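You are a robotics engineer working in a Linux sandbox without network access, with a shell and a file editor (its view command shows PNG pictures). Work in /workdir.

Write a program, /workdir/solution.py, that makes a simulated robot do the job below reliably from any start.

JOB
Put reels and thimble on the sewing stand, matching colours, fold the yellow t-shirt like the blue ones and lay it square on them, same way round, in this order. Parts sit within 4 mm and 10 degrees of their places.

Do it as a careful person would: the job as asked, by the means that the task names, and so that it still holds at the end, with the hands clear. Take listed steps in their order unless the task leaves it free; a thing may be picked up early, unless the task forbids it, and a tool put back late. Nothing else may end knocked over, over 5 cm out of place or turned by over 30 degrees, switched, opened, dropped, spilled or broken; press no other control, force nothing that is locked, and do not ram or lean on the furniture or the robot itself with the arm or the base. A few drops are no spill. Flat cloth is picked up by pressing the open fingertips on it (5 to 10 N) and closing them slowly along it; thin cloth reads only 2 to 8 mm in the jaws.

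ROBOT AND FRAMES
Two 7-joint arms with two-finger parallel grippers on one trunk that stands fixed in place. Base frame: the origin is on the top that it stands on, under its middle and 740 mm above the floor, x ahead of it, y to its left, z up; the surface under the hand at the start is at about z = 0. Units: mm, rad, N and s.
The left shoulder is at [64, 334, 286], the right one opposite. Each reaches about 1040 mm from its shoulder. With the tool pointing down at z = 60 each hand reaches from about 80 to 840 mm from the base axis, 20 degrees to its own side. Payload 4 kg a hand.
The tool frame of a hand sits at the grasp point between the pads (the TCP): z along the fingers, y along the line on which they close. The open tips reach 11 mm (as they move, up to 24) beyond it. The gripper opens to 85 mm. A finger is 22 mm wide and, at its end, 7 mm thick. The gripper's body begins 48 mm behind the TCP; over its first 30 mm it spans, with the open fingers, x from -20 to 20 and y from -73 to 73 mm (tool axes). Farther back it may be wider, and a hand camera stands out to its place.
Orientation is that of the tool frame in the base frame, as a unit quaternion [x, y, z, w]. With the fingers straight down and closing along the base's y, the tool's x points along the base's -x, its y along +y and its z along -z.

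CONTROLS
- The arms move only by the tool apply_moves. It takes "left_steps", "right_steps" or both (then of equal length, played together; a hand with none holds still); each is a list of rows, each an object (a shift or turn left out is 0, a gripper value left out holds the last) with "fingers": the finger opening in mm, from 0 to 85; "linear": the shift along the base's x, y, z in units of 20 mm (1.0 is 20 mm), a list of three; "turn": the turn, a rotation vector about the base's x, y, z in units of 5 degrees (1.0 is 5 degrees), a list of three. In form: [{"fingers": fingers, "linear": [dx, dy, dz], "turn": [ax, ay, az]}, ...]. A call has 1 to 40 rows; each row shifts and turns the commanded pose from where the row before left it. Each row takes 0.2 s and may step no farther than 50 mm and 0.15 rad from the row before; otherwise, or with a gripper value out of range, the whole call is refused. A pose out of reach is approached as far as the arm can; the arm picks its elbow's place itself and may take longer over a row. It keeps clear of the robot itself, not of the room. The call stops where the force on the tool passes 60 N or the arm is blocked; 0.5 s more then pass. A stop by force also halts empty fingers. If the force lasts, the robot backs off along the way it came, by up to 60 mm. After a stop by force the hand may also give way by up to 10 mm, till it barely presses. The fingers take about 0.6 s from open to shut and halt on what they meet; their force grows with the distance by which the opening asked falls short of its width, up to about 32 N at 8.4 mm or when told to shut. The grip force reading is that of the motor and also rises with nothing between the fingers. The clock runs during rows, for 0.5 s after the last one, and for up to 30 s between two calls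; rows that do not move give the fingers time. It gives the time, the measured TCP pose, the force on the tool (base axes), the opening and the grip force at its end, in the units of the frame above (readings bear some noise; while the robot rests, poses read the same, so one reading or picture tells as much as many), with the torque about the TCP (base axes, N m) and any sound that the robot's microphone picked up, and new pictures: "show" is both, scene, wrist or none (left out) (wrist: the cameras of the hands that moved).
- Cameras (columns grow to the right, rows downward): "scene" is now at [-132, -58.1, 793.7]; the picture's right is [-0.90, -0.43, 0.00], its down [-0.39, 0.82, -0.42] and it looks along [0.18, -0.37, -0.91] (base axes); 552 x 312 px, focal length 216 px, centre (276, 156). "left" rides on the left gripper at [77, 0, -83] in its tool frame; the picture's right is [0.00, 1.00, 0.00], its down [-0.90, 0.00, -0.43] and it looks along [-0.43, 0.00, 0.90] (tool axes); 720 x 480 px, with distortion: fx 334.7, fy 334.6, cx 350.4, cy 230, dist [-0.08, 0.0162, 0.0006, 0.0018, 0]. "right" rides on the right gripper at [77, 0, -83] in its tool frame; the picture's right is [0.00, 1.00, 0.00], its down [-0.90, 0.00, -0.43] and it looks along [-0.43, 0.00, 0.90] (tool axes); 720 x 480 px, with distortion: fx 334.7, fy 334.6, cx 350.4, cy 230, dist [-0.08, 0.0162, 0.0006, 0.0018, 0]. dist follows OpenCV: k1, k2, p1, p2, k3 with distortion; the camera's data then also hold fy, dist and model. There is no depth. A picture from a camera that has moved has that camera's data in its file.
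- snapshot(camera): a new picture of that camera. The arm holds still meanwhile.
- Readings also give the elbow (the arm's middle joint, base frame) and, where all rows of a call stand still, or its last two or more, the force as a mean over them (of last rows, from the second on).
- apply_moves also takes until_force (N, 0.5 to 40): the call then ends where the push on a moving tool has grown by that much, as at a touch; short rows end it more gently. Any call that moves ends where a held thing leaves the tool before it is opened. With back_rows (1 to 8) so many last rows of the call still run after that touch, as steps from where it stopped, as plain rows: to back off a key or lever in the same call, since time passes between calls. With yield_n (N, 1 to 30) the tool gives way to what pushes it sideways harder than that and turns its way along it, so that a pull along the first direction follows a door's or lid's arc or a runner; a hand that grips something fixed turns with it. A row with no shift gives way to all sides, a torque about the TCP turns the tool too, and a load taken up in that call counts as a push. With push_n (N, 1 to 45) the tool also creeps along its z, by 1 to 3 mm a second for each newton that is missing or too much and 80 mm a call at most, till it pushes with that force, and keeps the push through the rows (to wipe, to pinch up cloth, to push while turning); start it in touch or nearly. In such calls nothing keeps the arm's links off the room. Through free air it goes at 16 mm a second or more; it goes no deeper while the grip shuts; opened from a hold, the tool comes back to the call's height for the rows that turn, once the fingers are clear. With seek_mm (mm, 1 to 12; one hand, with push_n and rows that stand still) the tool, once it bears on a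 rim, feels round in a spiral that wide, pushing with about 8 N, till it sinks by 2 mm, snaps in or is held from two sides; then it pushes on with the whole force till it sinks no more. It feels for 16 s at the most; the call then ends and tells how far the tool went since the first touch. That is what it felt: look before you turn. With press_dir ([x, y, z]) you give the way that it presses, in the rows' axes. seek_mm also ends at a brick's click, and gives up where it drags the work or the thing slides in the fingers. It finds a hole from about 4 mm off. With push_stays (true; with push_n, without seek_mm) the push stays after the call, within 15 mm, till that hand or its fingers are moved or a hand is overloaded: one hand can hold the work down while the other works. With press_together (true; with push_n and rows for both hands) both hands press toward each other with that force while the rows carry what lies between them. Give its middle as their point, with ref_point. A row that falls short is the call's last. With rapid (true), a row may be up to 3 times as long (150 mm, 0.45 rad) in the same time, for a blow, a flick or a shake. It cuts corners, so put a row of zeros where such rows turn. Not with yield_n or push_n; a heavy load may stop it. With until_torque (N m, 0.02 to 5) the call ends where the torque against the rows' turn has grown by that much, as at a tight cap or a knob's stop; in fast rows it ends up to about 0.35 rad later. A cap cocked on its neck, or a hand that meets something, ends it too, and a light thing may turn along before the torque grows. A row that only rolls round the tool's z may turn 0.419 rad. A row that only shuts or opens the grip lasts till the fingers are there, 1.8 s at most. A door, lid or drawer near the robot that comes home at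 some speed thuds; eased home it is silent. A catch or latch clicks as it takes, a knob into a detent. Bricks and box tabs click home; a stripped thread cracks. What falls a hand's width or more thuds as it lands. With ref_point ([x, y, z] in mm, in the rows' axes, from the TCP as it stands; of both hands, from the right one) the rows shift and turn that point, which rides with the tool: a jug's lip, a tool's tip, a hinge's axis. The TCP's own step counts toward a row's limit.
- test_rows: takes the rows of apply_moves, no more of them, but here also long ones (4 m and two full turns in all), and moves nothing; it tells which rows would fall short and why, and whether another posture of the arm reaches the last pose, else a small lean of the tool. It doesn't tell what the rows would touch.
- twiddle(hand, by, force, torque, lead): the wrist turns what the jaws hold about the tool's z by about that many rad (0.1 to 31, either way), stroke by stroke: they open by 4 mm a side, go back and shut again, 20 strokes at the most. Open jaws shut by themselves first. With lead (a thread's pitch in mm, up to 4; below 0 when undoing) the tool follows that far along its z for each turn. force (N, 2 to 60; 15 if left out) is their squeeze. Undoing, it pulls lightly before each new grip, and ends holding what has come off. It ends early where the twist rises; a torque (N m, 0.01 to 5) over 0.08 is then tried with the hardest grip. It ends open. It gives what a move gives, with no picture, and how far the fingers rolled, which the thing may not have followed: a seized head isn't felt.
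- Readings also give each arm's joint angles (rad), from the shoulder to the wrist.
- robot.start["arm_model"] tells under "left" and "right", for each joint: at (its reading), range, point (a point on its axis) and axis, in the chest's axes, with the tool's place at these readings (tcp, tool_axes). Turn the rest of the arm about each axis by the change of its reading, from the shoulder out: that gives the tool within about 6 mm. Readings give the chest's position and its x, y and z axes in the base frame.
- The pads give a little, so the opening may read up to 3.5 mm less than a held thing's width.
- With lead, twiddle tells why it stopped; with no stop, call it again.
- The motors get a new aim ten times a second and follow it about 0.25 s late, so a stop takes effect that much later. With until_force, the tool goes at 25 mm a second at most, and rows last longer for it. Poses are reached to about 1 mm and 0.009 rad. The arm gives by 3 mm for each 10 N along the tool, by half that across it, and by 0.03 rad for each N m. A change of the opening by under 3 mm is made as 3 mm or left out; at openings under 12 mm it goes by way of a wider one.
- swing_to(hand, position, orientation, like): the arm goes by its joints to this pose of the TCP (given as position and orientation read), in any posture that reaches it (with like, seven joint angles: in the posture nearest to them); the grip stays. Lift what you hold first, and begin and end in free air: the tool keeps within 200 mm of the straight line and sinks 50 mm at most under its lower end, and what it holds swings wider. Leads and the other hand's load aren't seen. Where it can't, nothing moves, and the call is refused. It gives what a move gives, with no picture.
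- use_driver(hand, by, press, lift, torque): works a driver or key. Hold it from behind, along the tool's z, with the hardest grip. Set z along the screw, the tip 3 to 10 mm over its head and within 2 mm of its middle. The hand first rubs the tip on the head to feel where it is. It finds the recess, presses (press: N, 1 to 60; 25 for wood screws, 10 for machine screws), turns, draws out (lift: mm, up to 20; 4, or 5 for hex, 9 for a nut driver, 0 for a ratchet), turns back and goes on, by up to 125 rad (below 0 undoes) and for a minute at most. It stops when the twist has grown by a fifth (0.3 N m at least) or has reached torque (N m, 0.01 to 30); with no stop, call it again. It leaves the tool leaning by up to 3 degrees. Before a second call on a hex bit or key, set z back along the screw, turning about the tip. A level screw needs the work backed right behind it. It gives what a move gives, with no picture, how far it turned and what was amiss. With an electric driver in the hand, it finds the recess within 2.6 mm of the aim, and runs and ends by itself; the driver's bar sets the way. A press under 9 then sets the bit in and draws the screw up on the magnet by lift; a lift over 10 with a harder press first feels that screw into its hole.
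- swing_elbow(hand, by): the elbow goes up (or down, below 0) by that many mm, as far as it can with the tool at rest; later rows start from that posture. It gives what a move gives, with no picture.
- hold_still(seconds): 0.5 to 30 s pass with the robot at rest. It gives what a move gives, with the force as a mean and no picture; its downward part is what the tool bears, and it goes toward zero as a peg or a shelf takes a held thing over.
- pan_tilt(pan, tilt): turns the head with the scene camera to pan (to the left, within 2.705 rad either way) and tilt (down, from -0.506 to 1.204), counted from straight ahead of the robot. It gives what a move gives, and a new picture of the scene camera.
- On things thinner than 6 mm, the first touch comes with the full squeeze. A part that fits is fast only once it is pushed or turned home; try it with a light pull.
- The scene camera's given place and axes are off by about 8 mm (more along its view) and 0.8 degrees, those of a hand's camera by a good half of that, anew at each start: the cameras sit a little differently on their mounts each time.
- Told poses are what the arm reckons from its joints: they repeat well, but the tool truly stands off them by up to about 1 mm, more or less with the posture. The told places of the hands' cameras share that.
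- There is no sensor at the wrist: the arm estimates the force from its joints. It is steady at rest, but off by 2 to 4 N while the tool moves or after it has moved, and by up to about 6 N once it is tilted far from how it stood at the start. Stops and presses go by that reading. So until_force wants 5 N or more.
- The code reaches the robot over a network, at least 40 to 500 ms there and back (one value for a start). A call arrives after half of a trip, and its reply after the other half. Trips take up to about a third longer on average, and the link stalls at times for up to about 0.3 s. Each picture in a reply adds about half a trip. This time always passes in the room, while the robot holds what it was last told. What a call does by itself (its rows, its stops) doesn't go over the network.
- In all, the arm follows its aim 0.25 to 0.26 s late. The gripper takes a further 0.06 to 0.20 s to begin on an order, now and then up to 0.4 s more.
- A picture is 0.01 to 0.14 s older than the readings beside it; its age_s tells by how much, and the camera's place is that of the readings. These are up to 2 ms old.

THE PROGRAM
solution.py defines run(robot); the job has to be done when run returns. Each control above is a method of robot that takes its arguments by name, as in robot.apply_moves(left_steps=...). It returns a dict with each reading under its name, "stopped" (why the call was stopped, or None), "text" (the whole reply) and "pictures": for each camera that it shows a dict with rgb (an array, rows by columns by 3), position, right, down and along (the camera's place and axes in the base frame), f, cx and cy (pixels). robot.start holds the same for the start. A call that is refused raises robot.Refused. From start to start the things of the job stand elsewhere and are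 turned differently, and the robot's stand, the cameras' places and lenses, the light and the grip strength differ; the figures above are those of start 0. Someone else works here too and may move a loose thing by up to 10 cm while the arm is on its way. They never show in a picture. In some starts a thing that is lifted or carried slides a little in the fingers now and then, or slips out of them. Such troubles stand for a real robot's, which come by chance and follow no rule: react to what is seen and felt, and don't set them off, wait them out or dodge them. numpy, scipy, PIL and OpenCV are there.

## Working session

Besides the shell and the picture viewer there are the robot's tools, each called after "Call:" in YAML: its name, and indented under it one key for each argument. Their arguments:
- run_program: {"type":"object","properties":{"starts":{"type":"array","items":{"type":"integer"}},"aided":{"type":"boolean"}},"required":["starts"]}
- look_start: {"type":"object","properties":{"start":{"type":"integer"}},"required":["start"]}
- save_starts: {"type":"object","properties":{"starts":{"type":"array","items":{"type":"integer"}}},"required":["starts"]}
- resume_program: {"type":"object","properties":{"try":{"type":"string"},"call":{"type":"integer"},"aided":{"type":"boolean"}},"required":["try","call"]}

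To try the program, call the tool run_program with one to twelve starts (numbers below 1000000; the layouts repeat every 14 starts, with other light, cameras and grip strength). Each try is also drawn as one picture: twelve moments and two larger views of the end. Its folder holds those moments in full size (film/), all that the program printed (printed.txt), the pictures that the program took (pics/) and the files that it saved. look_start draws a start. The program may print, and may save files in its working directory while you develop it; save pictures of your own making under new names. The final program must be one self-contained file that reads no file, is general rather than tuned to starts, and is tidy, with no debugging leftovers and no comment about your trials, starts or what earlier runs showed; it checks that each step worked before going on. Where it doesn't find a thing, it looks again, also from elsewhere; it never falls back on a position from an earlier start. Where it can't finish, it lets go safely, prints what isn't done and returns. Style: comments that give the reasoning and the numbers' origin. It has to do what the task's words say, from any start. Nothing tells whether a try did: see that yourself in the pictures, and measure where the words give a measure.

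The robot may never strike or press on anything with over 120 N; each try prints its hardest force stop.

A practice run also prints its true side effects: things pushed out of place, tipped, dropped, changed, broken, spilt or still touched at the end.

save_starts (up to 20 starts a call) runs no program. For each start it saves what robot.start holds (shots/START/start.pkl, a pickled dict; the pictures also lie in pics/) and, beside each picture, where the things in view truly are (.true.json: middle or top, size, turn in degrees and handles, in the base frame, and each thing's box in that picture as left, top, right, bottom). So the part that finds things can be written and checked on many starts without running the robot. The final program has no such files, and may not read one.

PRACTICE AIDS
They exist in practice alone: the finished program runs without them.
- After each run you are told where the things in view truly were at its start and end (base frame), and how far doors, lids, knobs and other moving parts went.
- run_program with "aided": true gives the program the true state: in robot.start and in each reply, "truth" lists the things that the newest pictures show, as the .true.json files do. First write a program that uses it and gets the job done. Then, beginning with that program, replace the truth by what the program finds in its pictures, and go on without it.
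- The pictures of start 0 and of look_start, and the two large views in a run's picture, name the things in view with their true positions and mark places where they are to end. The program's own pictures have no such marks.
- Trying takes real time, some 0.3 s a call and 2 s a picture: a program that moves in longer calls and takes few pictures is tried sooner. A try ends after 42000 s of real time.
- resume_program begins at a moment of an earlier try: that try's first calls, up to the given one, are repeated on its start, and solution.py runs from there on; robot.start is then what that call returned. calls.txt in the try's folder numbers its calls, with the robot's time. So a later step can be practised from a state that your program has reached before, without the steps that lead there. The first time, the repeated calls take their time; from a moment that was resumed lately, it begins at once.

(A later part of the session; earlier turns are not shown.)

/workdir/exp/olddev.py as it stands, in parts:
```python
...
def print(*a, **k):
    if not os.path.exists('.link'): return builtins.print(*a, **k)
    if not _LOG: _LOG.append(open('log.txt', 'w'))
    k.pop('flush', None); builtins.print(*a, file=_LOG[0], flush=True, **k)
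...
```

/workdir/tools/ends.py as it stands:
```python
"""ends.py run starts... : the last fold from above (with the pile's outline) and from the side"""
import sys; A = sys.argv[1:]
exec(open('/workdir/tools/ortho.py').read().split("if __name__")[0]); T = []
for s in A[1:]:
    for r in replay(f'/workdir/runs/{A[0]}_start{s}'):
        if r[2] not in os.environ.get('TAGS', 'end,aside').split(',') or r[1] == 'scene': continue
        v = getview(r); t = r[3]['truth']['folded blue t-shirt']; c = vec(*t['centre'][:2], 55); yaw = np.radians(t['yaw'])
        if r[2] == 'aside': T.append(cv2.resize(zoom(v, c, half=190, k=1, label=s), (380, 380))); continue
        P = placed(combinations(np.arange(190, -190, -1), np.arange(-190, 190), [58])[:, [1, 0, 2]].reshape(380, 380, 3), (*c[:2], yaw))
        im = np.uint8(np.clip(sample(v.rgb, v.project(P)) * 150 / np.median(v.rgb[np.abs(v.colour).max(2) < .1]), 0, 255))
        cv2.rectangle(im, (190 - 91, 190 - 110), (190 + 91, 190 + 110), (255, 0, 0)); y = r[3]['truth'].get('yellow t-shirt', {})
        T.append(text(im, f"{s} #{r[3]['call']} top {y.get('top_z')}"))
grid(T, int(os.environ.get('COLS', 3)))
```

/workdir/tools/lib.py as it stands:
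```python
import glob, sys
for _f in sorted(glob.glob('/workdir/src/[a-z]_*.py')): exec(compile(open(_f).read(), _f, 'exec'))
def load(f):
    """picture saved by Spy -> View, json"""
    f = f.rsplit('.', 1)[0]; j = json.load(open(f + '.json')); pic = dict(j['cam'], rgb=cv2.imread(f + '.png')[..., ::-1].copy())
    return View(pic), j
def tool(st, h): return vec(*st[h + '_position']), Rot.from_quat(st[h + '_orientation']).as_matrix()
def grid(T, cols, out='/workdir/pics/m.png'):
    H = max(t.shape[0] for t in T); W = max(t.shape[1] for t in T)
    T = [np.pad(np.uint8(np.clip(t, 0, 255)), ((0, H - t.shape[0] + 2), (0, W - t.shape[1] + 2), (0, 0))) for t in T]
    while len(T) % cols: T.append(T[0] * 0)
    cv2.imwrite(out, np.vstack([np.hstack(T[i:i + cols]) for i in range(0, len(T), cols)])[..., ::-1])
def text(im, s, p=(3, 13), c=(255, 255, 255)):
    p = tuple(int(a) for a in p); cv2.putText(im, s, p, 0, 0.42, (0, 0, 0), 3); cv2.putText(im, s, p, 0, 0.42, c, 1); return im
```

Call:
run_program:
  starts: [33,52,35,64,53,28,43,31,46,51,68,69]
  aided: true

```text
start 33: the program ran to its end; ended at 1207 s after 379 calls; force stops 1, the hardest at 64 N; side effects: tee pile was pushed out of place; mended tee is still touched; pressed on workroom north with the arm or base; picture: runs/025_start33/film.png
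truly, at the start (base frame, mm): sewing stand middle [53.0, -158.0, 31.0], turned -50.0 degrees; green thread reel middle [209.0, -147.0, 19.0], turned -60.0 degrees; blue thread reel middle [330.0, -48.0, 19.0], turned 27.0 degrees; red thread reel middle [212.0, -241.0, 19.0], turned -175.0 degrees; white thread reel middle [293.0, -303.0, 19.0], turned 9.0 degrees; brass thimble middle [144.0, -7.0, 12.0], turned 124.0 degrees; yellow t-shirt middle [219.0, 161.0, 33.0], its own corners (two of the hem, then the upper outer ends) [[214.0, 95.0, 2.0], [233.0, 122.0, 1.0], [202.0, 234.0, 1.0], [245.0, 82.0, 1.0]], the middle of its top edge [183.0, 117.0, 30.0], 21% lying open
truly, at the end (base frame, mm): sewing stand middle [55.0, -157.0, 31.0], turned -49.0 degrees; green thread reel middle [98.0, -160.0, 35.0], turned -58.0 degrees; blue thread reel middle [58.0, -114.0, 35.0], turned -21.0 degrees; red thread reel middle [12.0, -154.0, 35.0], turned -179.0 degrees; white thread reel middle [52.0, -200.0, 35.0], turned -91.0 degrees; brass thimble middle [55.0, -157.0, 56.0], turned 80.0 degrees; yellow t-shirt middle [214.0, 33.0, 128.0], its own corners (two of the hem, then the upper outer ends) [[283.0, 91.0, 33.0], [267.0, 45.0, 96.0], [263.0, 80.0, 65.0], [176.0, -44.0, 12.0]], the middle of its top edge [220.0, 25.0, 228.0], 15% lying open
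0 1207 8408 [] pu5 !stopped in row 16 (left hand): the arm w pu6 gr6 sp13 !the right hand did not get where it shou gr20 sp28 fl36 !stopped in row 20 (left hand): the force ha42 sp51 gr61 sp67 sp75 sp82 fl90 sp91 ha99 fl103 ha110 fl115 sp115 ha122 sp130 gr138 TimeUp

start 52: the program ran to its end; ended at 1287 s after 431 calls; force stops 0; side effects: tee pile was pushed out of place; mended tee is still touched; picture: runs/025_start52/film.png
truly, at the start (base frame, mm): sewing stand middle [0.0, -161.0, 31.0], turned -16.0 degrees; green thread reel middle [281.0, -194.0, 19.0], turned -172.0 degrees; blue thread reel middle [221.0, -69.0, 19.0], turned -158.0 degrees; red thread reel middle [326.0, -99.0, 19.0], turned 149.0 degrees; white thread reel middle [199.0, -220.0, 19.0], turned 93.0 degrees; yellow t-shirt middle [201.0, 144.0, 33.0], its own corners (two of the hem, then the upper outer ends) [[221.0, 81.0, 2.0], [228.0, 114.0, 1.0], [157.0, 205.0, 1.0], [254.0, 81.0, 1.0]], the middle of its top edge [184.0, 90.0, 30.0], 21% lying open
truly, at the end (base frame, mm): sewing stand middle [1.0, -159.0, 31.0], turned -17.0 degrees; green thread reel middle [38.0, -140.0, 35.0], turned 155.0 degrees; blue thread reel middle [-19.0, -121.0, 35.0], turned -180.0 degrees; red thread reel middle [-37.0, -179.0, 35.0], turned 126.0 degrees; white thread reel middle [21.0, -197.0, 35.0], turned 23.0 degrees; brass thimble middle [1.0, -159.0, 56.0], turned -112.0 degrees; yellow t-shirt middle [216.0, 3.0, 187.0], its own corners (two of the hem, then the upper outer ends) [[274.0, -140.0, 2.0], [244.0, 137.0, 1.0], [245.0, 221.0, 326.0], [235.0, -207.0, 328.0]], the middle of its top edge [284.0, 6.0, 209.0], 27% lying open; folded blue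 t-shirt middle [258.0, 526.0, 31.0], turned 65.0 degrees; folded blue t-shirt middle [258.0, 529.0, 10.0], turned 66.0 degrees
1 1288 8446 [] pu4 gr5 sp12 sp21 fl30 ha37 fi42 untidy gr52 sp57 sp63 fl70 sp70 fl77 ha84 fi89 untidy gr101 sp105 fl109 ha114 fi118 untidy gr128 sp134 fl139 TimeUp

start 35: the program ran to its end; ended at 1107 s after 367 calls; force stops 2, the hardest at 92 N; side effects: mended tee is still touched; picture: runs/025_start35/film.png
truly, at the start (base frame, mm): sewing stand middle [204.0, 707.0, 31.0], turned 178.0 degrees; green thread reel middle [201.0, 473.0, 19.0], turned -126.0 degrees; blue thread reel middle [68.0, 632.0, 19.0], turned -85.0 degrees; red thread reel middle [151.0, 578.0, 19.0], turned -63.0 degrees; white thread reel middle [90.0, 708.0, 19.0], turned -43.0 degrees; brass thimble middle [-30.0, 475.0, 12.0], turned 154.0 degrees; yellow t-shirt middle [145.0, 168.0, 33.0], its own corners (two of the hem, then the upper outer ends) [[158.0, 233.0, 2.0], [136.0, 208.0, 1.0], [154.0, 93.0, 1.0], [129.0, 249.0, 1.0]], the middle of its top edge [185.0, 207.0, 30.0], 21% lying open; folded blue t-shirt middle [242.0, -75.0, 31.0], turned -76.0 degrees; folded blue t-shirt middle [244.0, -77.0, 10.0], turned -79.0 degrees
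truly, at the end (base frame, mm): sewing stand middle [69.0, 801.0, 31.0], turned 176.0 degrees; green thread reel middle [38.0, 772.0, 35.0], turned -106.0 degrees; blue thread reel middle [97.0, 770.0, 35.0], turned -73.0 degrees; red thread reel middle [102.0, 829.0, 35.0], turned -89.0 degrees; white thread reel middle [42.0, 833.0, 35.0], turned -52.0 degrees; brass thimble middle [70.0, 801.0, 56.0], turned -36.0 degrees; yellow t-shirt middle [368.0, -10.0, 16.0], its own corners (two of the hem, then the upper outer ends) [[582.0, -133.0, 2.0], [528.0, 178.0, 11.0], [251.0, 191.0, 6.0], [267.0, -229.0, 8.0]], the middle of its top edge [338.0, -24.0, 38.0], 68% lying open; folded blue t-shirt middle [220.0, -76.0, 31.0], turned -77.0 degrees
2 1107 8493 [] gr7 sp17 sp29 fl38 sp41 fl48 ha58 sp66 sp76 !stopped in row 10 (left hand): the force gr83 sp90 !stopped in row 15 (left hand): the force gr97 sp102 !stopped in row 18 (left hand): the arm w gr109 sp113 sp119 fl125 sp127 fl132 ha139 TimeUp

start 64: the program ran to its end; ended at 1012 s after 353 calls; force stops 0; side effects: mended tee is still touched; picture: runs/025_start64/film.png
truly, at the start (base frame, mm): sewing stand middle [43.0, -689.0, 31.0], turned 105.0 degrees; green thread reel middle [279.0, -743.0, 19.0], turned -140.0 degrees; blue thread reel middle [247.0, -568.0, 19.0], turned 169.0 degrees; red thread reel middle [344.0, -604.0, 19.0], turned 172.0 degrees; white thread reel middle [298.0, -667.0, 19.0], turned -40.0 degrees; brass thimble middle [391.0, -542.0, 12.0], turned -123.0 degrees; yellow t-shirt middle [231.0, -303.0, 33.0], its own corners (two of the hem, then the upper outer ends) [[247.0, -367.0, 2.0], [256.0, -335.0, 1.0], [191.0, -240.0, 1.0],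 [280.0, -370.0, 1.0]], the middle of its top edge [211.0, -356.0, 30.0], 21% lying open; leaflet middle [-184.0, -598.0, 133.0], turned 88.0 degrees; folded blue t-shirt middle [221.0, 66.0, 31.0], turned 76.0 degrees; folded blue t-shirt middle [225.0, 75.0, 10.0], turned 73.0 degrees
truly, at the end (base frame, mm): sewing stand middle [44.0, -689.0, 31.0], turned 105.0 degrees; green thread reel middle [8.0, -667.0, 35.0], turned -156.0 degrees; blue thread reel middle [22.0, -727.0, 35.0], turned 124.0 degrees; red thread reel middle [81.0, -711.0, 35.0], turned 112.0 degrees; white thread reel middle [65.0, -653.0, 35.0], turned -85.0 degrees; brass thimble middle [44.0, -690.0, 56.0], turned 169.0 degrees; yellow t-shirt middle [516.0, -368.0, 279.0], its own corners (two of the hem, then the upper outer ends) [[512.0, -539.0, 201.0], [552.0, -248.0, 148.0], [550.0, -170.0, 271.0], [532.0, -536.0, 254.0]], the middle of its top edge [510.0, -362.0, 173.0], 15% lying open
3 1012 8405 [] gr4 sp14 !the right elbow went up on the far side  gr25 sp31 sp39 fl46 sp47 ha57 fi64 untidy gr72 sp78 fl86 sp87 fl93 ha98 sp104 gr111 sp115 fl120 ha127 sp134 TimeUp

start 53: the program ran to its end; ended at 1132 s after 362 calls; force stops 0; side effects: mended tee is still touched; picture: runs/025_start53/film.png
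truly, at the start (base frame, mm): sewing stand middle [48.0, -580.0, 31.0], turned 123.0 degrees; green thread reel middle [203.0, -631.0, 19.0], turned 12.0 degrees; blue thread reel middle [342.0, -648.0, 19.0], turned -122.0 degrees; red thread reel middle [292.0, -544.0, 19.0], turned 81.0 degrees; white thread reel middle [325.0, -398.0, 19.0], turned 80.0 degrees; brass thimble middle [268.0, -712.0, 12.0], turned -122.0 degrees; yellow t-shirt middle [142.0, -153.0, 33.0], its own corners (two of the hem, then the upper outer ends) [[130.0, -218.0, 2.0], [151.0, -193.0, 1.0], [133.0, -79.0, 1.0], [158.0, -234.0, 1.0]], the middle of its top edge [102.0, -192.0, 31.0], 20% lying open; leaflet middle [-221.0, -606.0, 133.0], turned 89.0 degrees; folded blue t-shirt middle [200.0, 92.0, 31.0], turned 95.0 degrees
truly, at the end (base frame, mm): sewing stand middle [48.0, -580.0, 31.0], turned 123.0 degrees; green thread reel middle [6.0, -570.0, 35.0], turned -32.0 degrees; blue thread reel middle [40.0, -621.0, 35.0], turned -165.0 degrees; red thread reel middle [91.0, -589.0, 35.0], turned 36.0 degrees; white thread reel middle [57.0, -539.0, 35.0], turned 14.0 degrees; brass thimble middle [49.0, -580.0, 56.0], turned -145.0 degrees; yellow t-shirt middle [244.0, 234.0, 263.0], its own corners (two of the hem, then the upper outer ends) [[271.0, 256.0, 80.0], [238.0, 256.0, 222.0], [185.0, 260.0, 264.0], [194.0, 214.0, 71.0]], the middle of its top edge [101.0, 238.0, 312.0], 12% lying open; folded blue t-shirt middle [200.0, 92.0, 31.0], turned 95.0 degrees; folded blue t-shirt middle [198.0, 98.0, 10.0], turned 92.0 degrees
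4 1132 8418 [] gr4 sp10 fl19 sp20 fl31 ha37 sp42 sp54 sp63 gr70 sp75 ha84 sp95 fl101 ha107 sp111 sp121 fl127 ha131 fi135 TimeUp

start 28: the program ran to its end; ended at 1093 s after 336 calls; force stops 0; side effects: none; picture: runs/025_start28/film.png
truly, at the start (base frame, mm): sewing stand middle [76.0, -673.0, 31.0], turned 161.0 degrees; green thread reel middle [327.0, -705.0, 19.0], turned -4.0 degrees; blue thread reel middle [381.0, -575.0, 19.0], turned -59.0 degrees; red thread reel middle [173.0, -440.0, 19.0], turned -121.0 degrees; white thread reel middle [402.0, -435.0, 19.0], turned -100.0 degrees; brass thimble middle [328.0, -450.0, 12.0], turned 49.0 degrees; yellow t-shirt middle [204.0, -246.0, 33.0], its own corners (two of the hem, then the upper outer ends) [[182.0, -308.0, 2.0], [208.0, -286.0, 1.0], [206.0, -171.0, 1.0], [208.0, -329.0, 1.0]], the middle of its top edge [159.0, -279.0, 30.0], 21% lying open; folded blue t-shirt middle [307.0, 64.0, 31.0], turned 69.0 degrees; folded blue t-shirt middle [312.0, 67.0, 10.0], turned 66.0 degrees; leaflet middle [-140.0, -614.0, 133.0], turned 87.0 degrees
truly, at the end (base frame, mm): sewing stand middle [76.0, -673.0, 31.0], turned 161.0 degrees; green thread reel middle [37.0, -691.0, 35.0], turned -49.0 degrees; blue thread reel middle [94.0, -711.0, 35.0], turned -105.0 degrees; red thread reel middle [115.0, -654.0, 35.0], turned 125.0 degrees; white thread reel middle [57.0, -635.0, 35.0], turned 172.0 degrees; brass thimble middle [75.0, -673.0, 56.0], turned -22.0 degrees; yellow t-shirt middle [315.0, 64.0, 53.0], its own corners (two of the hem, then the upper outer ends) [[225.0, 97.0, 52.0], [252.0, 125.0, 43.0], [293.0, 45.0, 43.0], [300.0, 97.0, 63.0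]], the middle of its top edge [207.0, 86.0, 49.0], 29% lying open; folded blue t-shirt middle [307.0, 64.0, 31.0], turned 69.0 degrees; folded blue t-shirt middle [312.0, 67.0, 10.0], turned 66.0 degrees; leaflet middle [-140.0, -614.0, 133.0], turned 87.0 degrees
5 1093 7565 [] gr5 sp15 fl24 sp25 fl34 ha40 fi47 NEAT pat 86.0>75.0 True gr60 sp66 ha74 fi81 untidy gr93 sp101 ha109 fi114 NEAT pat 79.0>75.0 True pu126 []

start 43: the program ran to its end; ended at 1113 s after 391 calls; force stops 0; side effects: mended tee is still touched; picture: runs/025_start43/film.png
truly, at the start (base frame, mm): sewing stand middle [282.0, -581.0, 31.0], turned -64.0 degrees; green thread reel middle [447.0, -422.0, 19.0], turned 62.0 degrees; blue thread reel middle [315.0, -786.0, 19.0], turned 93.0 degrees; red thread reel middle [443.0, -778.0, 19.0], turned 87.0 degrees; white thread reel middle [356.0, -715.0, 19.0], turned -21.0 degrees; brass thimble middle [479.0, -621.0, 12.0], turned 67.0 degrees; yellow t-shirt middle [345.0, -308.0, 33.0], its own corners (two of the hem, then the upper outer ends) [[338.0, -374.0, 2.0], [358.0, -347.0, 1.0], [330.0, -235.0, 1.0], [368.0, -388.0, 1.0]], the middle of its top edge [308.0, -351.0, 30.0], 21% lying open; folded blue t-shirt middle [317.0, 47.0, 31.0], turned 82.0 degrees; folded blue t-shirt middle [319.0, 61.0, 10.0], turned 80.0 degrees
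truly, at the end (base frame, mm): sewing stand middle [282.0, -581.0, 31.0], turned -64.0 degrees; green thread reel middle [322.0, -596.0, 35.0], turned 39.0 degrees; blue thread reel middle [297.0, -541.0, 35.0], turned 89.0 degrees; red thread reel middle [242.0, -567.0, 35.0], turned 87.0 degrees; white thread reel middle [268.0, -622.0, 35.0], turned -22.0 degrees; brass thimble middle [282.0, -582.0, 56.0], turned 67.0 degrees; yellow t-shirt middle [327.0, 46.0, 53.0], its own corners (two of the hem, then the upper outer ends) [[226.0, 38.0, 44.0], [224.0, 79.0, 43.0], [311.0, 18.0, 50.0], [301.0, 99.0, 43.0]], the middle of its top edge [219.0, 71.0, 52.0], 27% lying open; folded blue t-shirt middle [316.0, 47.0, 31.0], turned 82.0 degrees; folded blue t-shirt middle [319.0, 61.0, 10.0], turned 80.0 degrees
6 1112 8413 [] gr4 sp13 ha21 fi31 untidy gr43 sp50 fl57 ha62 fi67 untidy gr74 sp79 fl85 sp86 fl93 ha100 fi104 untidy gr110 sp113 fl117 sp118 fl125 ha130 fi133 NEAT TimeUp

start 31: the program ran to its end; ended at 1158 s after 389 calls; force stops 0; side effects: mended tee is still touched; picture: runs/025_start31/film.png
truly, at the start (base frame, mm): sewing stand middle [186.0, -593.0, 31.0], turned 161.0 degrees; green thread reel middle [411.0, -551.0, 19.0], turned -38.0 degrees; blue thread reel middle [420.0, -492.0, 19.0], turned -7.0 degrees; red thread reel middle [402.0, -640.0, 19.0], turned 117.0 degrees; white thread reel middle [457.0, -701.0, 19.0], turned -160.0 degrees; yellow t-shirt middle [249.0, -243.0, 33.0], its own corners (two of the hem, then the upper outer ends) [[267.0, -307.0, 2.0], [275.0, -275.0, 1.0], [208.0, -181.0, 1.0], [300.0, -309.0, 1.0]], the middle of its top edge [230.0, -296.0, 30.0], 21% lying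 open; folded blue t-shirt middle [231.0, -18.0, 31.0], turned 84.0 degrees; folded blue t-shirt middle [234.0, -4.0, 10.0], turned 81.0 degrees
truly, at the end (base frame, mm): sewing stand middle [186.0, -593.0, 31.0], turned 161.0 degrees; green thread reel middle [147.0, -613.0, 35.0], turned -80.0 degrees; blue thread reel middle [205.0, -632.0, 35.0], turned -44.0 degrees; red thread reel middle [225.0, -574.0, 35.0], turned 112.0 degrees; white thread reel middle [167.0, -555.0, 35.0], turned -179.0 degrees; brass thimble middle [185.0, -594.0, 56.0], turned -176.0 degrees; yellow t-shirt middle [394.0, -371.0, 12.0], its own corners (two of the hem, then the upper outer ends) [[302.0, -475.0, 15.0], [426.0, -367.0, 2.0], [403.0, -150.0, 4.0], [358.0, -519.0, 36.0]], the middle of its top edge [435.0, -290.0, 36.0], 42% lying open; folded blue t-shirt middle [234.0, -3.0, 10.0], turned 81.0 degrees; folded blue t-shirt middle [230.0, -16.0, 31.0], turned 84.0 degrees
7 1158 8457 [] gr6 sp13 ha23 sp34 ha43 sp50 fl58 ha64 fi69 untidy gr75 sp80 sp87 sp95 sp103 fl108 ha113 sp117 sp125 fl131 ha136 TimeUp

start 46: the program ran to its end; ended at 1076 s after 368 calls; force stops 0; side effects: none; picture: runs/025_start46/film.png
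truly, at the start (base frame, mm): sewing stand middle [262.0, -586.0, 31.0], turned 39.0 degrees; green thread reel middle [428.0, -780.0, 19.0], turned -75.0 degrees; blue thread reel middle [462.0, -573.0, 19.0], turned -153.0 degrees; red thread reel middle [416.0, -446.0, 19.0], turned -2.0 degrees; white thread reel middle [402.0, -691.0, 19.0], turned 153.0 degrees; brass thimble middle [469.0, -623.0, 12.0], turned -167.0 degrees; yellow t-shirt middle [242.0, -334.0, 33.0], its own corners (two of the hem, then the upper outer ends) [[264.0, -397.0, 2.0], [270.0, -364.0, 1.0], [197.0, -275.0, 1.0], [297.0, -397.0, 1.0]], the middle of its top edge [227.0, -388.0, 30.0], 21% lying open; folded blue t-shirt middle [256.0, -22.0, 31.0], turned 75.0 degrees; folded blue t-shirt middle [260.0, -13.0, 10.0], turned 73.0 degrees
truly, at the end (base frame, mm): sewing stand middle [261.0, -586.0, 31.0], turned 39.0 degrees; green thread reel middle [266.0, -543.0, 35.0], turned -67.0 degrees; blue thread reel middle [218.0, -581.0, 35.0], turned -159.0 degrees; red thread reel middle [257.0, -628.0, 35.0], turned -46.0 degrees; white thread reel middle [304.0, -590.0, 35.0], turned 158.0 degrees; brass thimble middle [261.0, -585.0, 56.0], turned -165.0 degrees; yellow t-shirt middle [232.0, -324.0, 6.0], its own corners (two of the hem, then the upper outer ends) [[420.0, -523.0, 2.0], [451.0, -215.0, 3.0], [113.0, -110.0, 11.0], [116.0, -529.0, 12.0]], the middle of its top edge [192.0, -301.0, 6.0], 75% lying open; folded blue t-shirt middle [256.0, -22.0, 31.0], turned 75.0 degrees; folded blue t-shirt middle [260.0, -13.0, 10.0], turned 73.0 degrees
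8 1076 8413 [] gr4 sp11 sp20 fl29 sp30 ha38 fi42 untidy gr49 sp57 sp65 fl74 sp75 fl81 ha88 fl95 ha102 sp108 sp116 ha122 gr127 sp131 fl136 ha140 TimeUp

start 51: the program ran to its end; ended at 1179 s after 390 calls; force stops 0; side effects: none; picture: runs/025_start51/film.png
truly, at the start (base frame, mm): sewing stand middle [121.0, -562.0, 31.0], turned 94.0 degrees; green thread reel middle [297.0, -531.0, 19.0], turned 175.0 degrees; blue thread reel middle [355.0, -482.0, 19.0], turned 116.0 degrees; red thread reel middle [406.0, -682.0, 19.0], turned 169.0 degrees; white thread reel middle [397.0, -800.0, 19.0], turned 21.0 degrees; brass thimble middle [485.0, -548.0, 12.0], turned -42.0 degrees; yellow t-shirt middle [354.0, -326.0, 33.0], its own corners (two of the hem, then the upper outer ends) [[364.0, -392.0, 2.0], [376.0, -361.0, 1.0], [321.0, -260.0, 1.0], [397.0, -398.0, 1.0]], the middle of its top edge [329.0, -377.0, 31.0], 21% lying open; leaflet middle [-82.0, -668.0, 133.0], turned 90.0 degrees; folded blue t-shirt middle [330.0, -2.0, 31.0], turned 69.0 degrees; folded blue t-shirt middle [336.0, 1.0, 10.0], turned 66.0 degrees
truly, at the end (base frame, mm): sewing stand middle [122.0, -562.0, 31.0], turned 94.0 degrees; green thread reel middle [90.0, -534.0, 35.0], turned 129.0 degrees; blue thread reel middle [94.0, -594.0, 35.0], turned 68.0 degrees; red thread reel middle [154.0, -589.0, 35.0], turned 146.0 degrees; white thread reel middle [150.0, -530.0, 35.0], turned -24.0 degrees; brass thimble middle [122.0, -562.0, 56.0], turned -88.0 degrees; yellow t-shirt middle [344.0, 2.0, 52.0], its own corners (two of the hem, then the upper outer ends) [[248.0, 17.0, 43.0], [247.0, 59.0, 43.0], [313.0, -43.0, 51.0],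 [341.0, 41.0, 43.0]], the middle of its top edge [245.0, 56.0, 58.0], 28% lying open; leaflet middle [-82.0, -668.0, 133.0], turned 90.0 degrees
9 1179 8293 [] gr4 sp13 sp23 fl32 sp33 ha41 sp48 ha55 sp60 sp69 fl77 sp77 gr86 sp91 fl97 ha103 fi107 untidy gr112 sp117 fl122 ha127 fi130 NEAT pat 83.0>69.0 True pu138 []

start 68: the program ran to its end; ended at 898 s after 297 calls; force stops 0; side effects: none; picture: runs/025_start68/film.png
truly, at the start (base frame, mm): sewing stand middle [170.0, -626.0, 31.0], turned 168.0 degrees; green thread reel middle [382.0, -561.0, 19.0], turned 84.0 degrees; blue thread reel middle [403.0, -806.0, 19.0], turned 110.0 degrees; red thread reel middle [430.0, -678.0, 19.0], turned 91.0 degrees; white thread reel middle [322.0, -534.0, 19.0], turned -66.0 degrees; brass thimble middle [426.0, -447.0, 12.0], turned -107.0 degrees; yellow t-shirt middle [256.0, -331.0, 33.0], its own corners (two of the hem, then the upper outer ends) [[281.0, -392.0, 2.0], [286.0, -359.0, 1.0], [208.0, -274.0, 1.0], [314.0, -390.0, 1.0]], the middle of its top edge [244.0, -386.0, 31.0], 21% lying open; leaflet middle [-32.0, -609.0, 133.0], turned 87.0 degrees; folded blue t-shirt middle [222.0, 43.0, 31.0], turned 123.0 degrees; folded blue t-shirt middle [219.0, 54.0, 10.0], turned 121.0 degrees
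truly, at the end (base frame, mm): sewing stand middle [170.0, -625.0, 31.0], turned 168.0 degrees; green thread reel middle [134.0, -648.0, 35.0], turned 38.0 degrees; blue thread reel middle [193.0, -661.0, 35.0], turned 92.0 degrees; red thread reel middle [207.0, -602.0, 35.0], turned 46.0 degrees; white thread reel middle [147.0, -589.0, 35.0], turned -89.0 degrees; brass thimble middle [171.0, -625.0, 56.0], turned -147.0 degrees; yellow t-shirt middle [238.0, 54.0, 53.0], its own corners (two of the hem, then the upper outer ends) [[162.0, 19.0, 43.0], [169.0, 33.0, 43.0], [253.0, 37.0, 43.0], [183.0, 72.0, 53.0]], the middle of its top edge [146.0, -22.0, 45.0], 30% lying open; leaflet middle [-32.0, -609.0, 133.0], turned 87.0 degrees; folded blue t-shirt middle [222.0, 43.0, 31.0], turned 123.0 degrees; folded blue t-shirt middle [219.0, 54.0, 10.0], turned 121.0 degrees
10 898 6047 [] gr4 sp11 fl21 ha28 fi33 NEAT pat 90.0>74.0 False gr45 sp51 sp58 fl66 ha72 fl77 ha82 fi89 NEAT pat 90.0>73.0 True pu101 []

start 69: the program ran to its end; ended at 1117 s after 381 calls; force stops 0; side effects: none; picture: runs/025_start69/film.png
truly, at the start (base frame, mm): sewing stand middle [124.0, -625.0, 31.0], turned 120.0 degrees; green thread reel middle [440.0, -459.0, 19.0], turned -105.0 degrees; blue thread reel middle [497.0, -673.0, 19.0], turned -74.0 degrees; red thread reel middle [270.0, -578.0, 19.0], turned -141.0 degrees; white thread reel middle [355.0, -401.0, 19.0], turned 82.0 degrees; brass thimble middle [452.0, -632.0, 12.0], turned -95.0 degrees; yellow t-shirt middle [230.0, -243.0, 33.0], its own corners (two of the hem, then the upper outer ends) [[204.0, -304.0, 2.0], [231.0, -284.0, 1.0], [237.0, -169.0, 1.0], [228.0,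 -326.0, 1.0]], the middle of its top edge [182.0, -273.0, 31.0], 21% lying open; folded blue t-shirt middle [316.0, -3.0, 31.0], turned 76.0 degrees; folded blue t-shirt middle [320.0, 6.0, 10.0], turned 73.0 degrees
truly, at the end (base frame, mm): sewing stand middle [124.0, -626.0, 31.0], turned 120.0 degrees; green thread reel middle [83.0, -614.0, 35.0], turned -149.0 degrees; blue thread reel middle [113.0, -667.0, 35.0], turned -112.0 degrees; red thread reel middle [165.0, -636.0, 35.0], turned -164.0 degrees; white thread reel middle [136.0, -585.0, 35.0], turned 47.0 degrees; brass thimble middle [124.0, -626.0, 56.0], turned -118.0 degrees; yellow t-shirt middle [335.0, -3.0, 55.0], its own corners (two of the hem, then the upper outer ends) [[272.0, 22.0, 54.0], [239.0, 33.0, 44.0], [313.0, -50.0, 56.0], [322.0, 68.0, 43.0]], the middle of its top edge [228.0, 32.0, 48.0], 26% lying open; leaflet middle [-95.0, -652.0, 133.0], turned 89.0 degrees
11 1117 7816 [] gr4 sp10 sp23 sp32 fl39 sp40 ha48 fi52 NEAT pat 80.0>75.0 True gr63 sp69 sp77 sp85 sp95 sp101 ha107 fl111 sp112 ha118 fi122 NEAT pat 83.0>79.0 True pu130 []
```

```bash
cd /workdir && grep -E "EDGES|NEAT" runs/025_start*/log.txt | sed 's#runs/025_start##; s#/log.txt:##' | paste - - | sed -E "s/  +/ /g; s/'//g" | cut -c1-250; cat tools/ortho.py
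```

```text
28 EDGES [-1.3 -0.3 9.7 0.5] [ 2. 6.7 2.2 11. ] [ 8.1 36.5 34.3]	28 NEAT {edges: 0.48, size: 0.55, sticking out: 0.56, corners: -0.18, collar: 0.49, pile moved: 0.02}
28 EDGES [-4. -0.7 12.2 -0.1] [ 2.5 8.2 2. 11. ] [ 0.6 38. 37.4]	28 NEAT {edges: 0.61, size: 0.81, sticking out: 0.68, corners: -0.15, collar: 0.47, pile moved: 0.01}
28 EDGES [-0.8 -1.6 -3.5 -5.3] [ 1.9 4.2 20.5 10.6] [ 1.1 16.4 45.1]	28 NEAT {edges: 0.26, size: 0.18, sticking out: 1.71, corners: -0.13, collar: 0.4, pile moved: 0.14}
28 EDGES [-4.2 -3.6 0.1 -1.1] [ 3.1 3.5 11.1 8.4] [13.2 25.3 31.6]	28 NEAT {edges: 0.21, size: 0.21, sticking out: 0.93, corners: -0.2, collar: 0.57, pile moved: 0.04}
28 EDGES [-6.5 -2.7 1.8 -1.8] [ 2.4 4.3 11.7 8.3] [ 6.9 18. 32.7]	28 NEAT {edges: 0.33, size: 0.42, sticking out: 0.97, corners: -0.25, collar: 0.55, pile moved: 0.04}
31 EDGES [ 11.5 -28.9 6. -0.2] [ 2.4 12.7 8.5 12.1] [-1.1 39.9 38.5]	31 NEAT {edges: 1.45, size: 1.44, sticking out: 1.06, corners: -0.05, collar: 0.45, pile moved: 0.0}
43 EDGES [ 12.1 -30.1 4.1 -1.6] [ 3.3 14.2 2.6 14.4] [-0.1 31.9 32.8]	43 NEAT {edges: 1.5, size: 1.42, sticking out: 1.18, corners: -0.21, collar: 0.55, pile moved: 0.0}
43 EDGES [ 22.8 -20.8 6.5 -0.9] [ 5.5 35.2 23. 12.7] [12.7 46.4 44.4]	43 NEAT {edges: 1.14, size: 1.0, sticking out: 2.93, corners: -1.01, collar: 0.39, pile moved: 0.36}
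43 EDGES [ 18.3 -19.6 6.3 -2.7] [ 3.8 14.9 2.7 11.8] [40.9 46.9 45.3]	43 NEAT {edges: 0.98, size: 0.85, sticking out: 1.24, corners: -0.23, collar: 0.38, pile moved: 0.09}
43 EDGES [-1.1 -1.2 1.8 3.7] [ 3.8 4. 1.9 11. ] [50.7 48.2 46.1]	43 NEAT {edges: 0.19, size: 0.25, sticking out: 0.34, corners: -0.09, collar: 0.35, pile moved: 0.0}
46 EDGES [ 14.7 -12.5 5.8 4.8] [ 3.2 24.4 1.9 13.4] [ 4. 39.3 36.2]	46 NEAT {edges: 0.73, size: 0.86, sticking out: 2.03, corners: -0.52, collar: 0.46, pile moved: 0.0}
51 EDGES [ 32.2 -23.8 8.5 -2.2] [ 5.6 13.1 16. 11.4] [ 2.3 47.2 46.5]	51 NEAT {edges: 1.61, size: 1.18, sticking out: 1.33, corners: -0.57, collar: 0.38, pile moved: 0.91}
51 EDGES [ 4.3 -0.9 10.6 4.8] [ 3.2 2.5 2.4 10.2] [47. 45.1 45.3]	51 NEAT {edges: 0.53, size: 0.32, sticking out: 0.27, corners: -0.12, collar: 0.38, pile moved: 0.0}
51 EDGES [ 1.3 -1.3 11.7 4.8] [ 2.7 3.6 1.3 11.3] [49.3 48.4 41.6]	51 NEAT {edges: 0.59, size: 0.52, sticking out: 0.3, corners: -0.12, collar: 0.37, pile moved: 0.0}
52 EDGES [-8.9 -6.6 11.6 11.4] [ 3.1 3.7 8.1 18.7] [11.6 21.9 30.3]	52 NEAT {edges: 0.58, size: 1.02, sticking out: 0.73, corners: 0.11, collar: 0.59, pile moved: 0.0}
52 EDGES [-4.3 13. 18.1 15.1] [ 5.4 11.4 11.2 12.1] [11.1 14.2 31.5]	52 NEAT {edges: 0.91, size: 1.12, sticking out: 0.95, corners: -0.28, collar: 0.57, pile moved: 0.26}
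52 EDGES [-3.9 9. 2.7 13.2] [ 4.7 2.8 13.1 12.9] [15.3 28.8 25.2]	52 NEAT {edges: 0.66, size: 0.33, sticking out: 1.09, corners: -0.21, collar: 0.63, pile moved: 0.04}
64 EDGES [ 22.5 -43.5 3.1 1.6] [12.2 27.1 15.6 18.9] [14.2 40.9 40.9]	64 NEAT {edges: 2.18, size: 2.26, sticking out: 2.26, corners: -0.71, collar: 0.44, pile moved: 0.18}
68 EDGES [ -5.8 -13.7 5.3 0.3] [ 2. 7.9 10. 11.4] [22. 39.1 42.1]	68 NEAT {edges: 0.69, size: 0.7, sticking out: 0.84, corners: -0.02, collar: 0.43, pile moved: 0.0}
68 EDGES [ -7.4 -15. 7.4 0.5] [ 2.6 10.7 12.2 11.3] [31.4 39.2 40.2]	68 NEAT {edges: 0.75, size: 0.78, sticking out: 1.02, corners: 0.01, collar: 0.45, pile moved: 0.0}
68 EDGES [ -8.1 -10.6 2.7 0.4] [ 3. 6.6 8.4 13.8] [13.9 42.7 42.2]	68 NEAT {edges: 0.53, size: 0.55, sticking out: 0.7, corners: -0.11, collar: 0.42, pile moved: 0.0}
68 EDGES [-10.1 -12.2 6.2 -1.5] [ 3. 8.8 9. 11.9] [28. 49.5 47.1]	68 NEAT {edges: 0.61, size: 0.81, sticking out: 0.75, corners: -0.07, collar: 0.36, pile moved: 0.0}
69 EDGES [ 8.2 -1.4 2.9 10. ] [2.1 1.7 2. 3.7] [44. 43.2 34.2]	69 NEAT {edges: 0.5, size: 0.57, sticking out: 0.53, corners: -0.11, collar: 0.41, pile moved: 0.0}
69 EDGES [ 6.1 -1.2 5.7 7.4] [2.5 2.4 2.2 4.9] [48.1 45.4 43.9]	69 NEAT {edges: 0.37, size: 0.43, sticking out: 0.42, corners: -0.11, collar: 0.37, pile moved: 0.0}
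69 EDGES [15.3 -5.4 2.3 -0.2] [3.2 4.2 1.5 8.4] [52.4 50.8 45.6]	69 NEAT {edges: 0.77, size: 0.65, sticking out: 0.35, corners: -0.27, collar: 0.34, pile moved: 0.0}
69 EDGES [12. -4.3 3.6 -0.6] [3.2 4.3 1.2 9.8] [49. 47.2 47.9]	69 NEAT {edges: 0.6, size: 0.42, sticking out: 0.35, corners: -0.18, collar: 0.37, pile moved: 0.0}
"""ortho.py run tags [starts] : rows = tries, columns = stages, top-down views"""
exec(open('/workdir/tools/lib.py').read())
class Rb:
    def __init__(s, st): s.start = dict(st, arm_model=ARM_MODEL); s.start['chest position'] = [0, 0, 285.7]
def replay(d):
    """all pictures of a try as corrected views"""
    out = []; eyes = None
    for f in sorted(glob.glob(d + '/v*.png')):
        j = json.load(open(f[:-4] + '.json')); _, cam, tag = os.path.basename(f)[:-4].split('_', 2)
        if eyes is None:
            eyes = Eyes.__new__(Eyes); eyes.body = Body(Rb(j['st'])); eyes.lights = {h: [] for h in HANDS}; eyes.leaflet = np.zeros((0, 3)); eyes.fix = {h: np.zeros(6) for h in HANDS}
        out.append((f, cam, tag, j, eyes))
    return out
def getview(rec):
    f, cam, tag, j, eyes = rec; eyes.body.state.update(j['st'])
    if 'fix' in j and cam in HANDS and not os.environ.get('REFIX'): eyes.fix[cam] = vec(*j['fix'][cam]); eyes.lights[cam] = [0] * 9
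    return eyes.view(cam, dict(j['cam'], rgb=cv2.imread(f)[..., ::-1].copy()))
def groups(d, tags=None):
    G = []
    for r in replay(d):
        if r[1] == 'scene' or (tags and r[2] not in tags): continue
        if G and G[-1][-1][2] == r[2] and r[3]['call'] - G[-1][-1][3]['call'] <= 3: G[-1].append(r)
        else: G.append([r])
    return G
def picture(views, mid, half, cell, z=4):
    W = []
    for v in views:
        w = copy(v); w.colour = v.rgb * (130 / np.median(v.rgb[np.abs(v.colour).max(2) < .1], 0)).astype(np.float32); W.append(w)
    p = Plan(W, mid, half, cell, z); return p, np.uint8(np.clip(p.colour, 0, 255)).copy()
def zoom(v, c, parts=(), half=60, k=2, label=''):
    uv = np.int32(np.clip(v.project(c), half, vec(720, 480) - half)); im = np.uint8(np.clip((v.rgb / np.percentile(v.rgb, 90)) ** .8 * 170, 0, 255))[uv[1] - half:uv[1] + half, uv[0] - half:uv[0] + half]
    im = cv2.resize(im, None, fx=k, fy=k, interpolation=cv2.INTER_CUBIC)
    for p in parts:
        for q in ((v.project(part_edges(v, p.name, p.centre[None], p.axis[None])).reshape(-1, 2) - uv + half + .5) * k).astype(int):
            if (q >= 0).all() and (q < len(im)).all(): im[q[1], q[0]] = (0, 255, 255)
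    return text(im, label)
if __name__ == '__main__':
    run, tags = sys.argv[1], sys.argv[2].split(','); cell = float(os.environ.get('CELL', 2.2)); rows = []
    ds = [f'/workdir/runs/{run}_start{s}' for s in sys.argv[3:]] or sorted(glob.glob(f'/workdir/runs/{run}_start*'), key=lambda d: int(d.split('start')[1]))
    for d in ds:
        row = []
        for g in groups(d, tags):
            t = g[-1][3]['truth'].get('yellow t-shirt'); V = [getview(r) for r in g]
            p = Plan(V, np.mean([v.ground(vec(350, 200)) for v in V], 0), 450, 6); m = p.patch(p.kinds == YELLOW); mid = (p.points[m].min(0) + p.points[m].max(0)) / 2 if m.any() else p.points.mean((0, 1))
            p, im = picture(V, mid, vec(*eval(os.environ.get('HALF', '250,270'))), cell, 50 if g[0][2] == 'end' else 4)
            im = im[::-1].copy()
            if t and not os.environ.get('PLAIN'):
                for k, c in zip('0123N', t['own_corners'] + [t['neck']]):
                    u = p.cells(vec(*c)); text(im, k, (u[0] - 4, len(im) - u[1] + 4), (255, 120, 255))
            row.append(text(im, f"{d.split('start')[1]} {g[0][2]} #{g[0][3]['call']}"))
        rows.append(row)
    if os.environ.get('COLS'): grid(sum(rows, []), int(os.environ['COLS']))
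    else:
        n = max(map(len, rows)); grid(sum([r + [r[0] * 0] * (n - len(r)) for r in rows if r], []), n)
```

```bash
cd /workdir && sed -i "s/np.arange(190, -190, -1), np.arange(-190, 190), \[58\])\[:, \[1, 0, 2\]\].reshape(380, 380, 3)/np.arange(160, -160, -1), np.arange(-130, 130), [58])[:, [1, 0, 2]].reshape(320, 260, 3)/; s/(190 - 91, 190 - 110), (190 + 91, 190 + 110)/(130 - 91, 160 - 110), (130 + 91, 160 + 110)/" tools/ends.py && TAGS=end COLS=6 python3 tools/ends.py 025 28 31 43 46 51 52 64 68 69 && echo ok
```

```text
ok
```

View /workdir/pics/m.png

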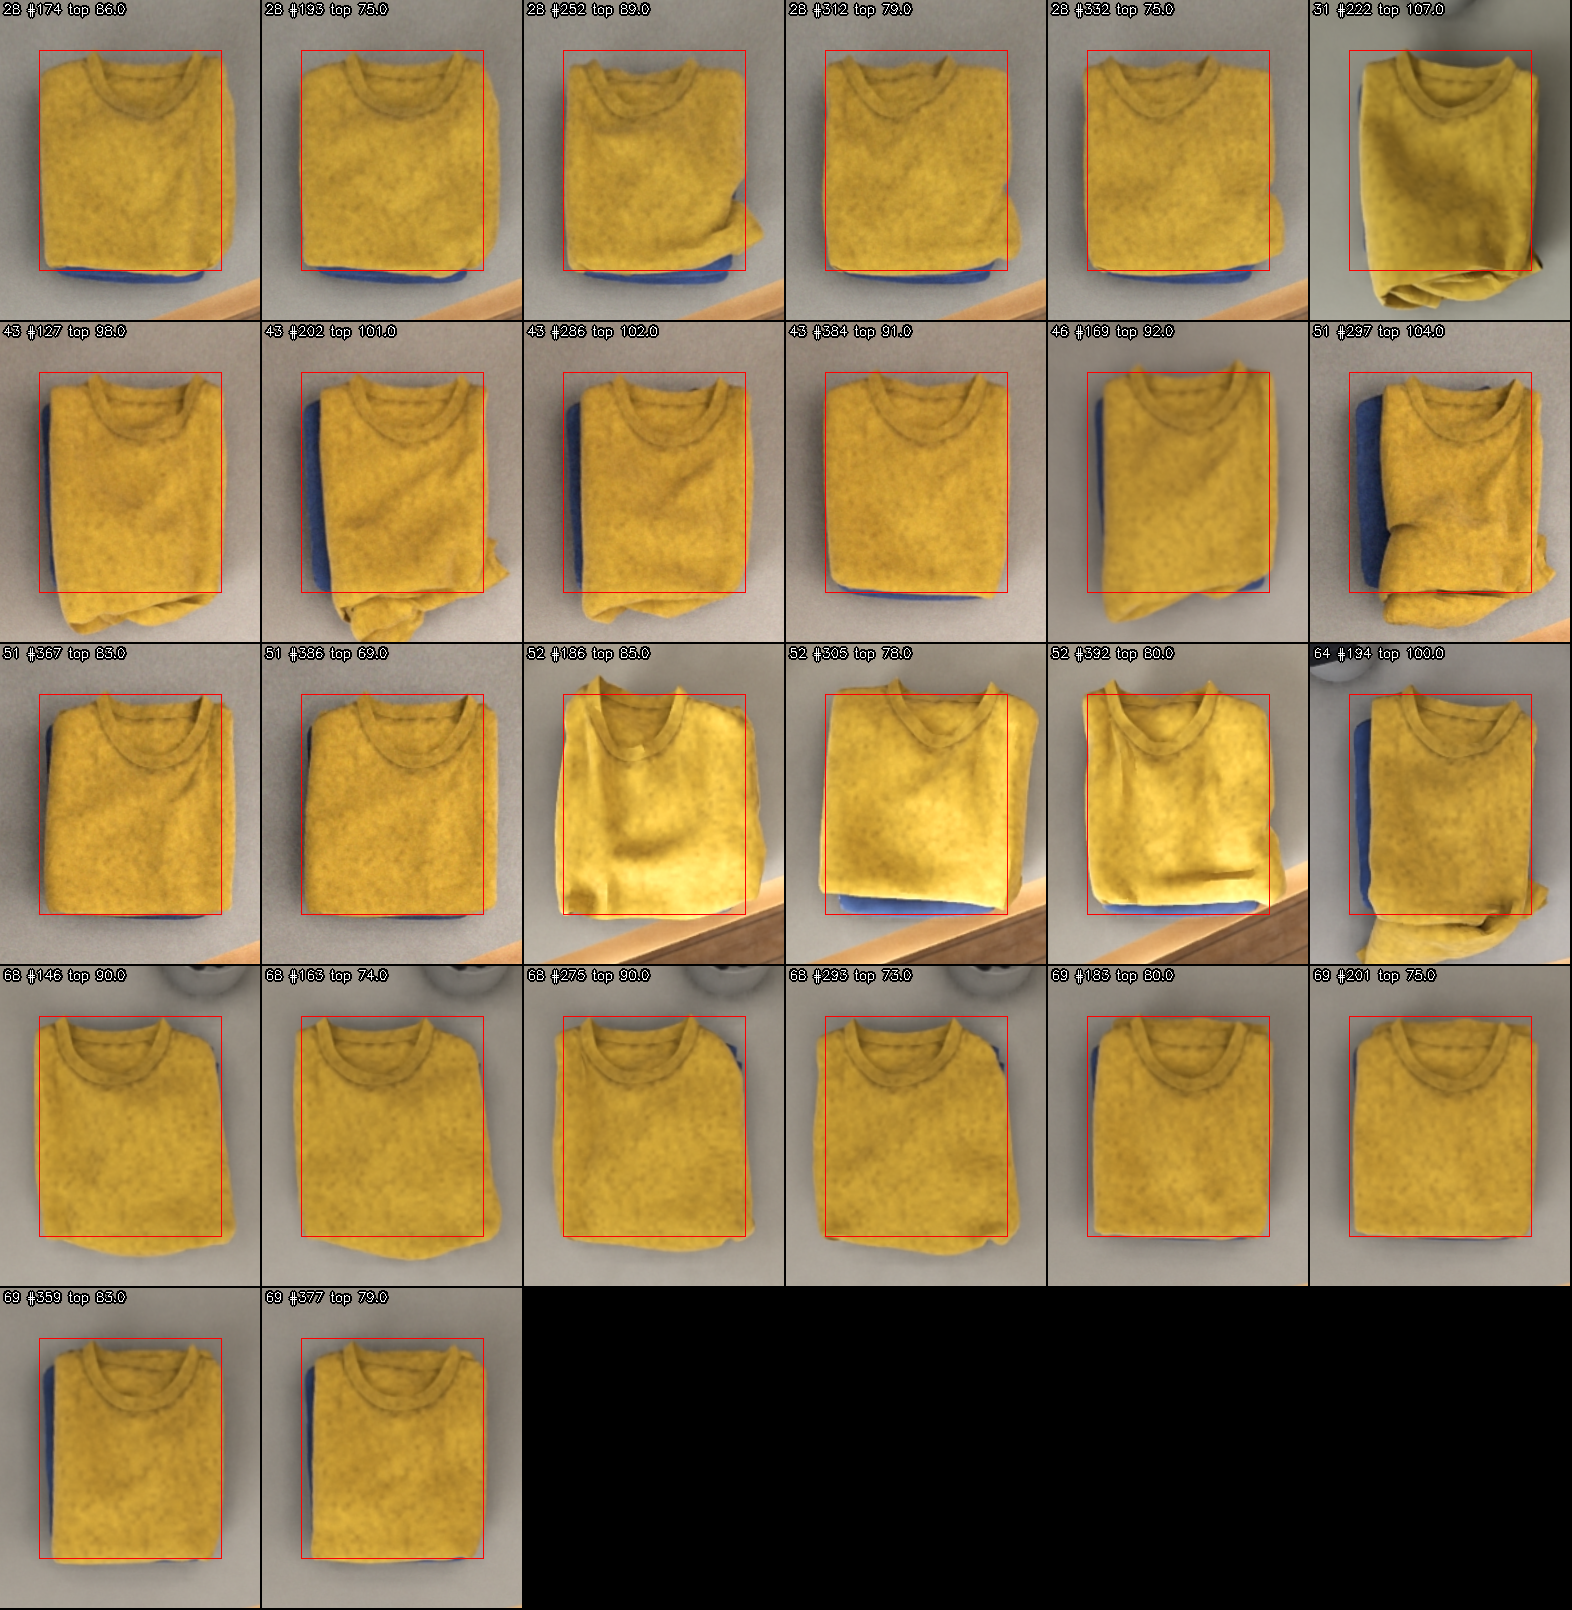

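```bash
cd /workdir && COLS=8 CELL=2.3 HALF=220,280 python3 tools/ortho.py 025 halve && python3 -c "
import cv2; print(cv2.imread('/workdir/pics/m.png').shape)"; for s in 28 31 43 46 51 52 53 64 68 69; do grep -B1 -A9 "STAGE finish" runs/025_start$s/log.txt | grep -E "HALVED|CHOSEN" | paste - - | sed -E "s/^/$s /; s/  +/ /g"; done; cat tools/peek.py
```

```text
(1225, 1544, 3)
28 CHOSEN 3.0 [ 1.6 -1.6] [ 357.1 -256.7 1.6] [345.1 138.6 1.2]	 CHOSEN 2.0 [ 1.6 -1.6] [ 372. -327. 2.] [291.3 -12.7 1.2]
28 CHOSEN 1.4 [ 1.6 -1.6] [ 373.5 -317.5 2. ] [293. -13. 1.2]	
31 CHOSEN 4.2 [ 1.6 -1.6] [ 371.7 -240.5 1.8] [254.3 59.1 1.4]	
43 CHOSEN 2.5 [ 1.6 -1.6] [ 378. -215.5 1.8] [343.6 123.8 1.4]	 CHOSEN 2.5 [ 1.6 -1.6] [ 373. -208.7 1.8] [342. 123.2 1.4]
43 CHOSEN 2.1 [ 1.6 -1.6] [ 372.9 -222.2 1.8] [339.6 124.5 1.4]	 CHOSEN 3.0 [ 1.6 -1.6] [ 334.6 -197.9 2. ] [344.2 123.3 1.4]
46 CHOSEN 2.1 [ 1.6 -1.6] [ 393.1 -260. 1.8] [282.3 56. 1.3]	
51 CHOSEN 1.4 [ 1.6 -1.6] [ 404.4 -266.5 1.6] [372. 69.6 1.2]	 CHOSEN 1.2 [ 1.6 -1.6] [ 408.9 -273.8 1.5] [370.6 70.7 1.2]
52 CHOSEN 10.7 [1.6 1.6] [294.7 -40.6 -1.3] [242.9 445.2 -1.9]	 CHOSEN 10.5 [1.6 1.6] [279.3 85.7 -1.5] [296.7 595.6 -1.9]
52 CHOSEN 11.1 [-1.6 -1.6] [279.8 -64.4 1.6] [236.4 450. 1.1]	
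53 CHOSEN 8.7 [1.6 1.6] [ 234. -211.8 -1.3] [210.9 170.6 -1.5]	
64 CHOSEN 7.7 [-1.6 -1.6] [ 296.1 -215.7 -1.3] [250.1 139.6 -1.8]	
68 CHOSEN 1.3 [ 1.6 -1.6] [ 387. -312.8 2. ] [280.3 -14.4 2.1]	 CHOSEN 2.3 [ 1.6 -1.6] [ 383. -306.1 2. ] [278.7 -16.5 2.1]
69 CHOSEN 1.1 [ 1.6 -1.6] [ 402.7 -276.1 1.6] [356.3 67.5 1.3]	 CHOSEN 1.1 [ 1.6 -1.6] [ 392.7 -266.8 1.6] [345.7 71.5 1.3]
"""peek.py run cols starts... : crops of the scene pictures about the hands"""
exec(open('/workdir/tools/lib.py').read())
T = []; cols = int(sys.argv[2]); skip = int(os.environ.get('SKIP', 0))
for s in sys.argv[3:]:
    row = []
    for f in sorted(glob.glob(f'/workdir/runs/{sys.argv[1]}_start{s}/v*_scene_*.png')):
        tag = f[:-4].split('_')[-1]
        if tag not in os.environ.get('TAGS', 'hang,laid').split(','): continue
        v, j = load(f); c = np.mean([j['st'][h + '_position'] for h in HANDS], 0); c[2] *= 0.55
        uv = np.int32(v.project(c)); r = int(216 * 300 / norm(c - v.eye)); im = np.pad(v.rgb, ((400, 400), (400, 400), (0, 0)))[uv[1] + 400 - r:uv[1] + 400 + r, uv[0] + 400 - r:uv[0] + 400 + r]
        row.append(text(np.uint8(np.clip(cv2.resize(im, (260, 260), interpolation=cv2.INTER_CUBIC) * 1.3, 0, 255)), f'{s} {tag} #{j["call"]}'))
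    T += row[skip:] if skip >= 0 else row[skip:]
grid(T, cols)
```

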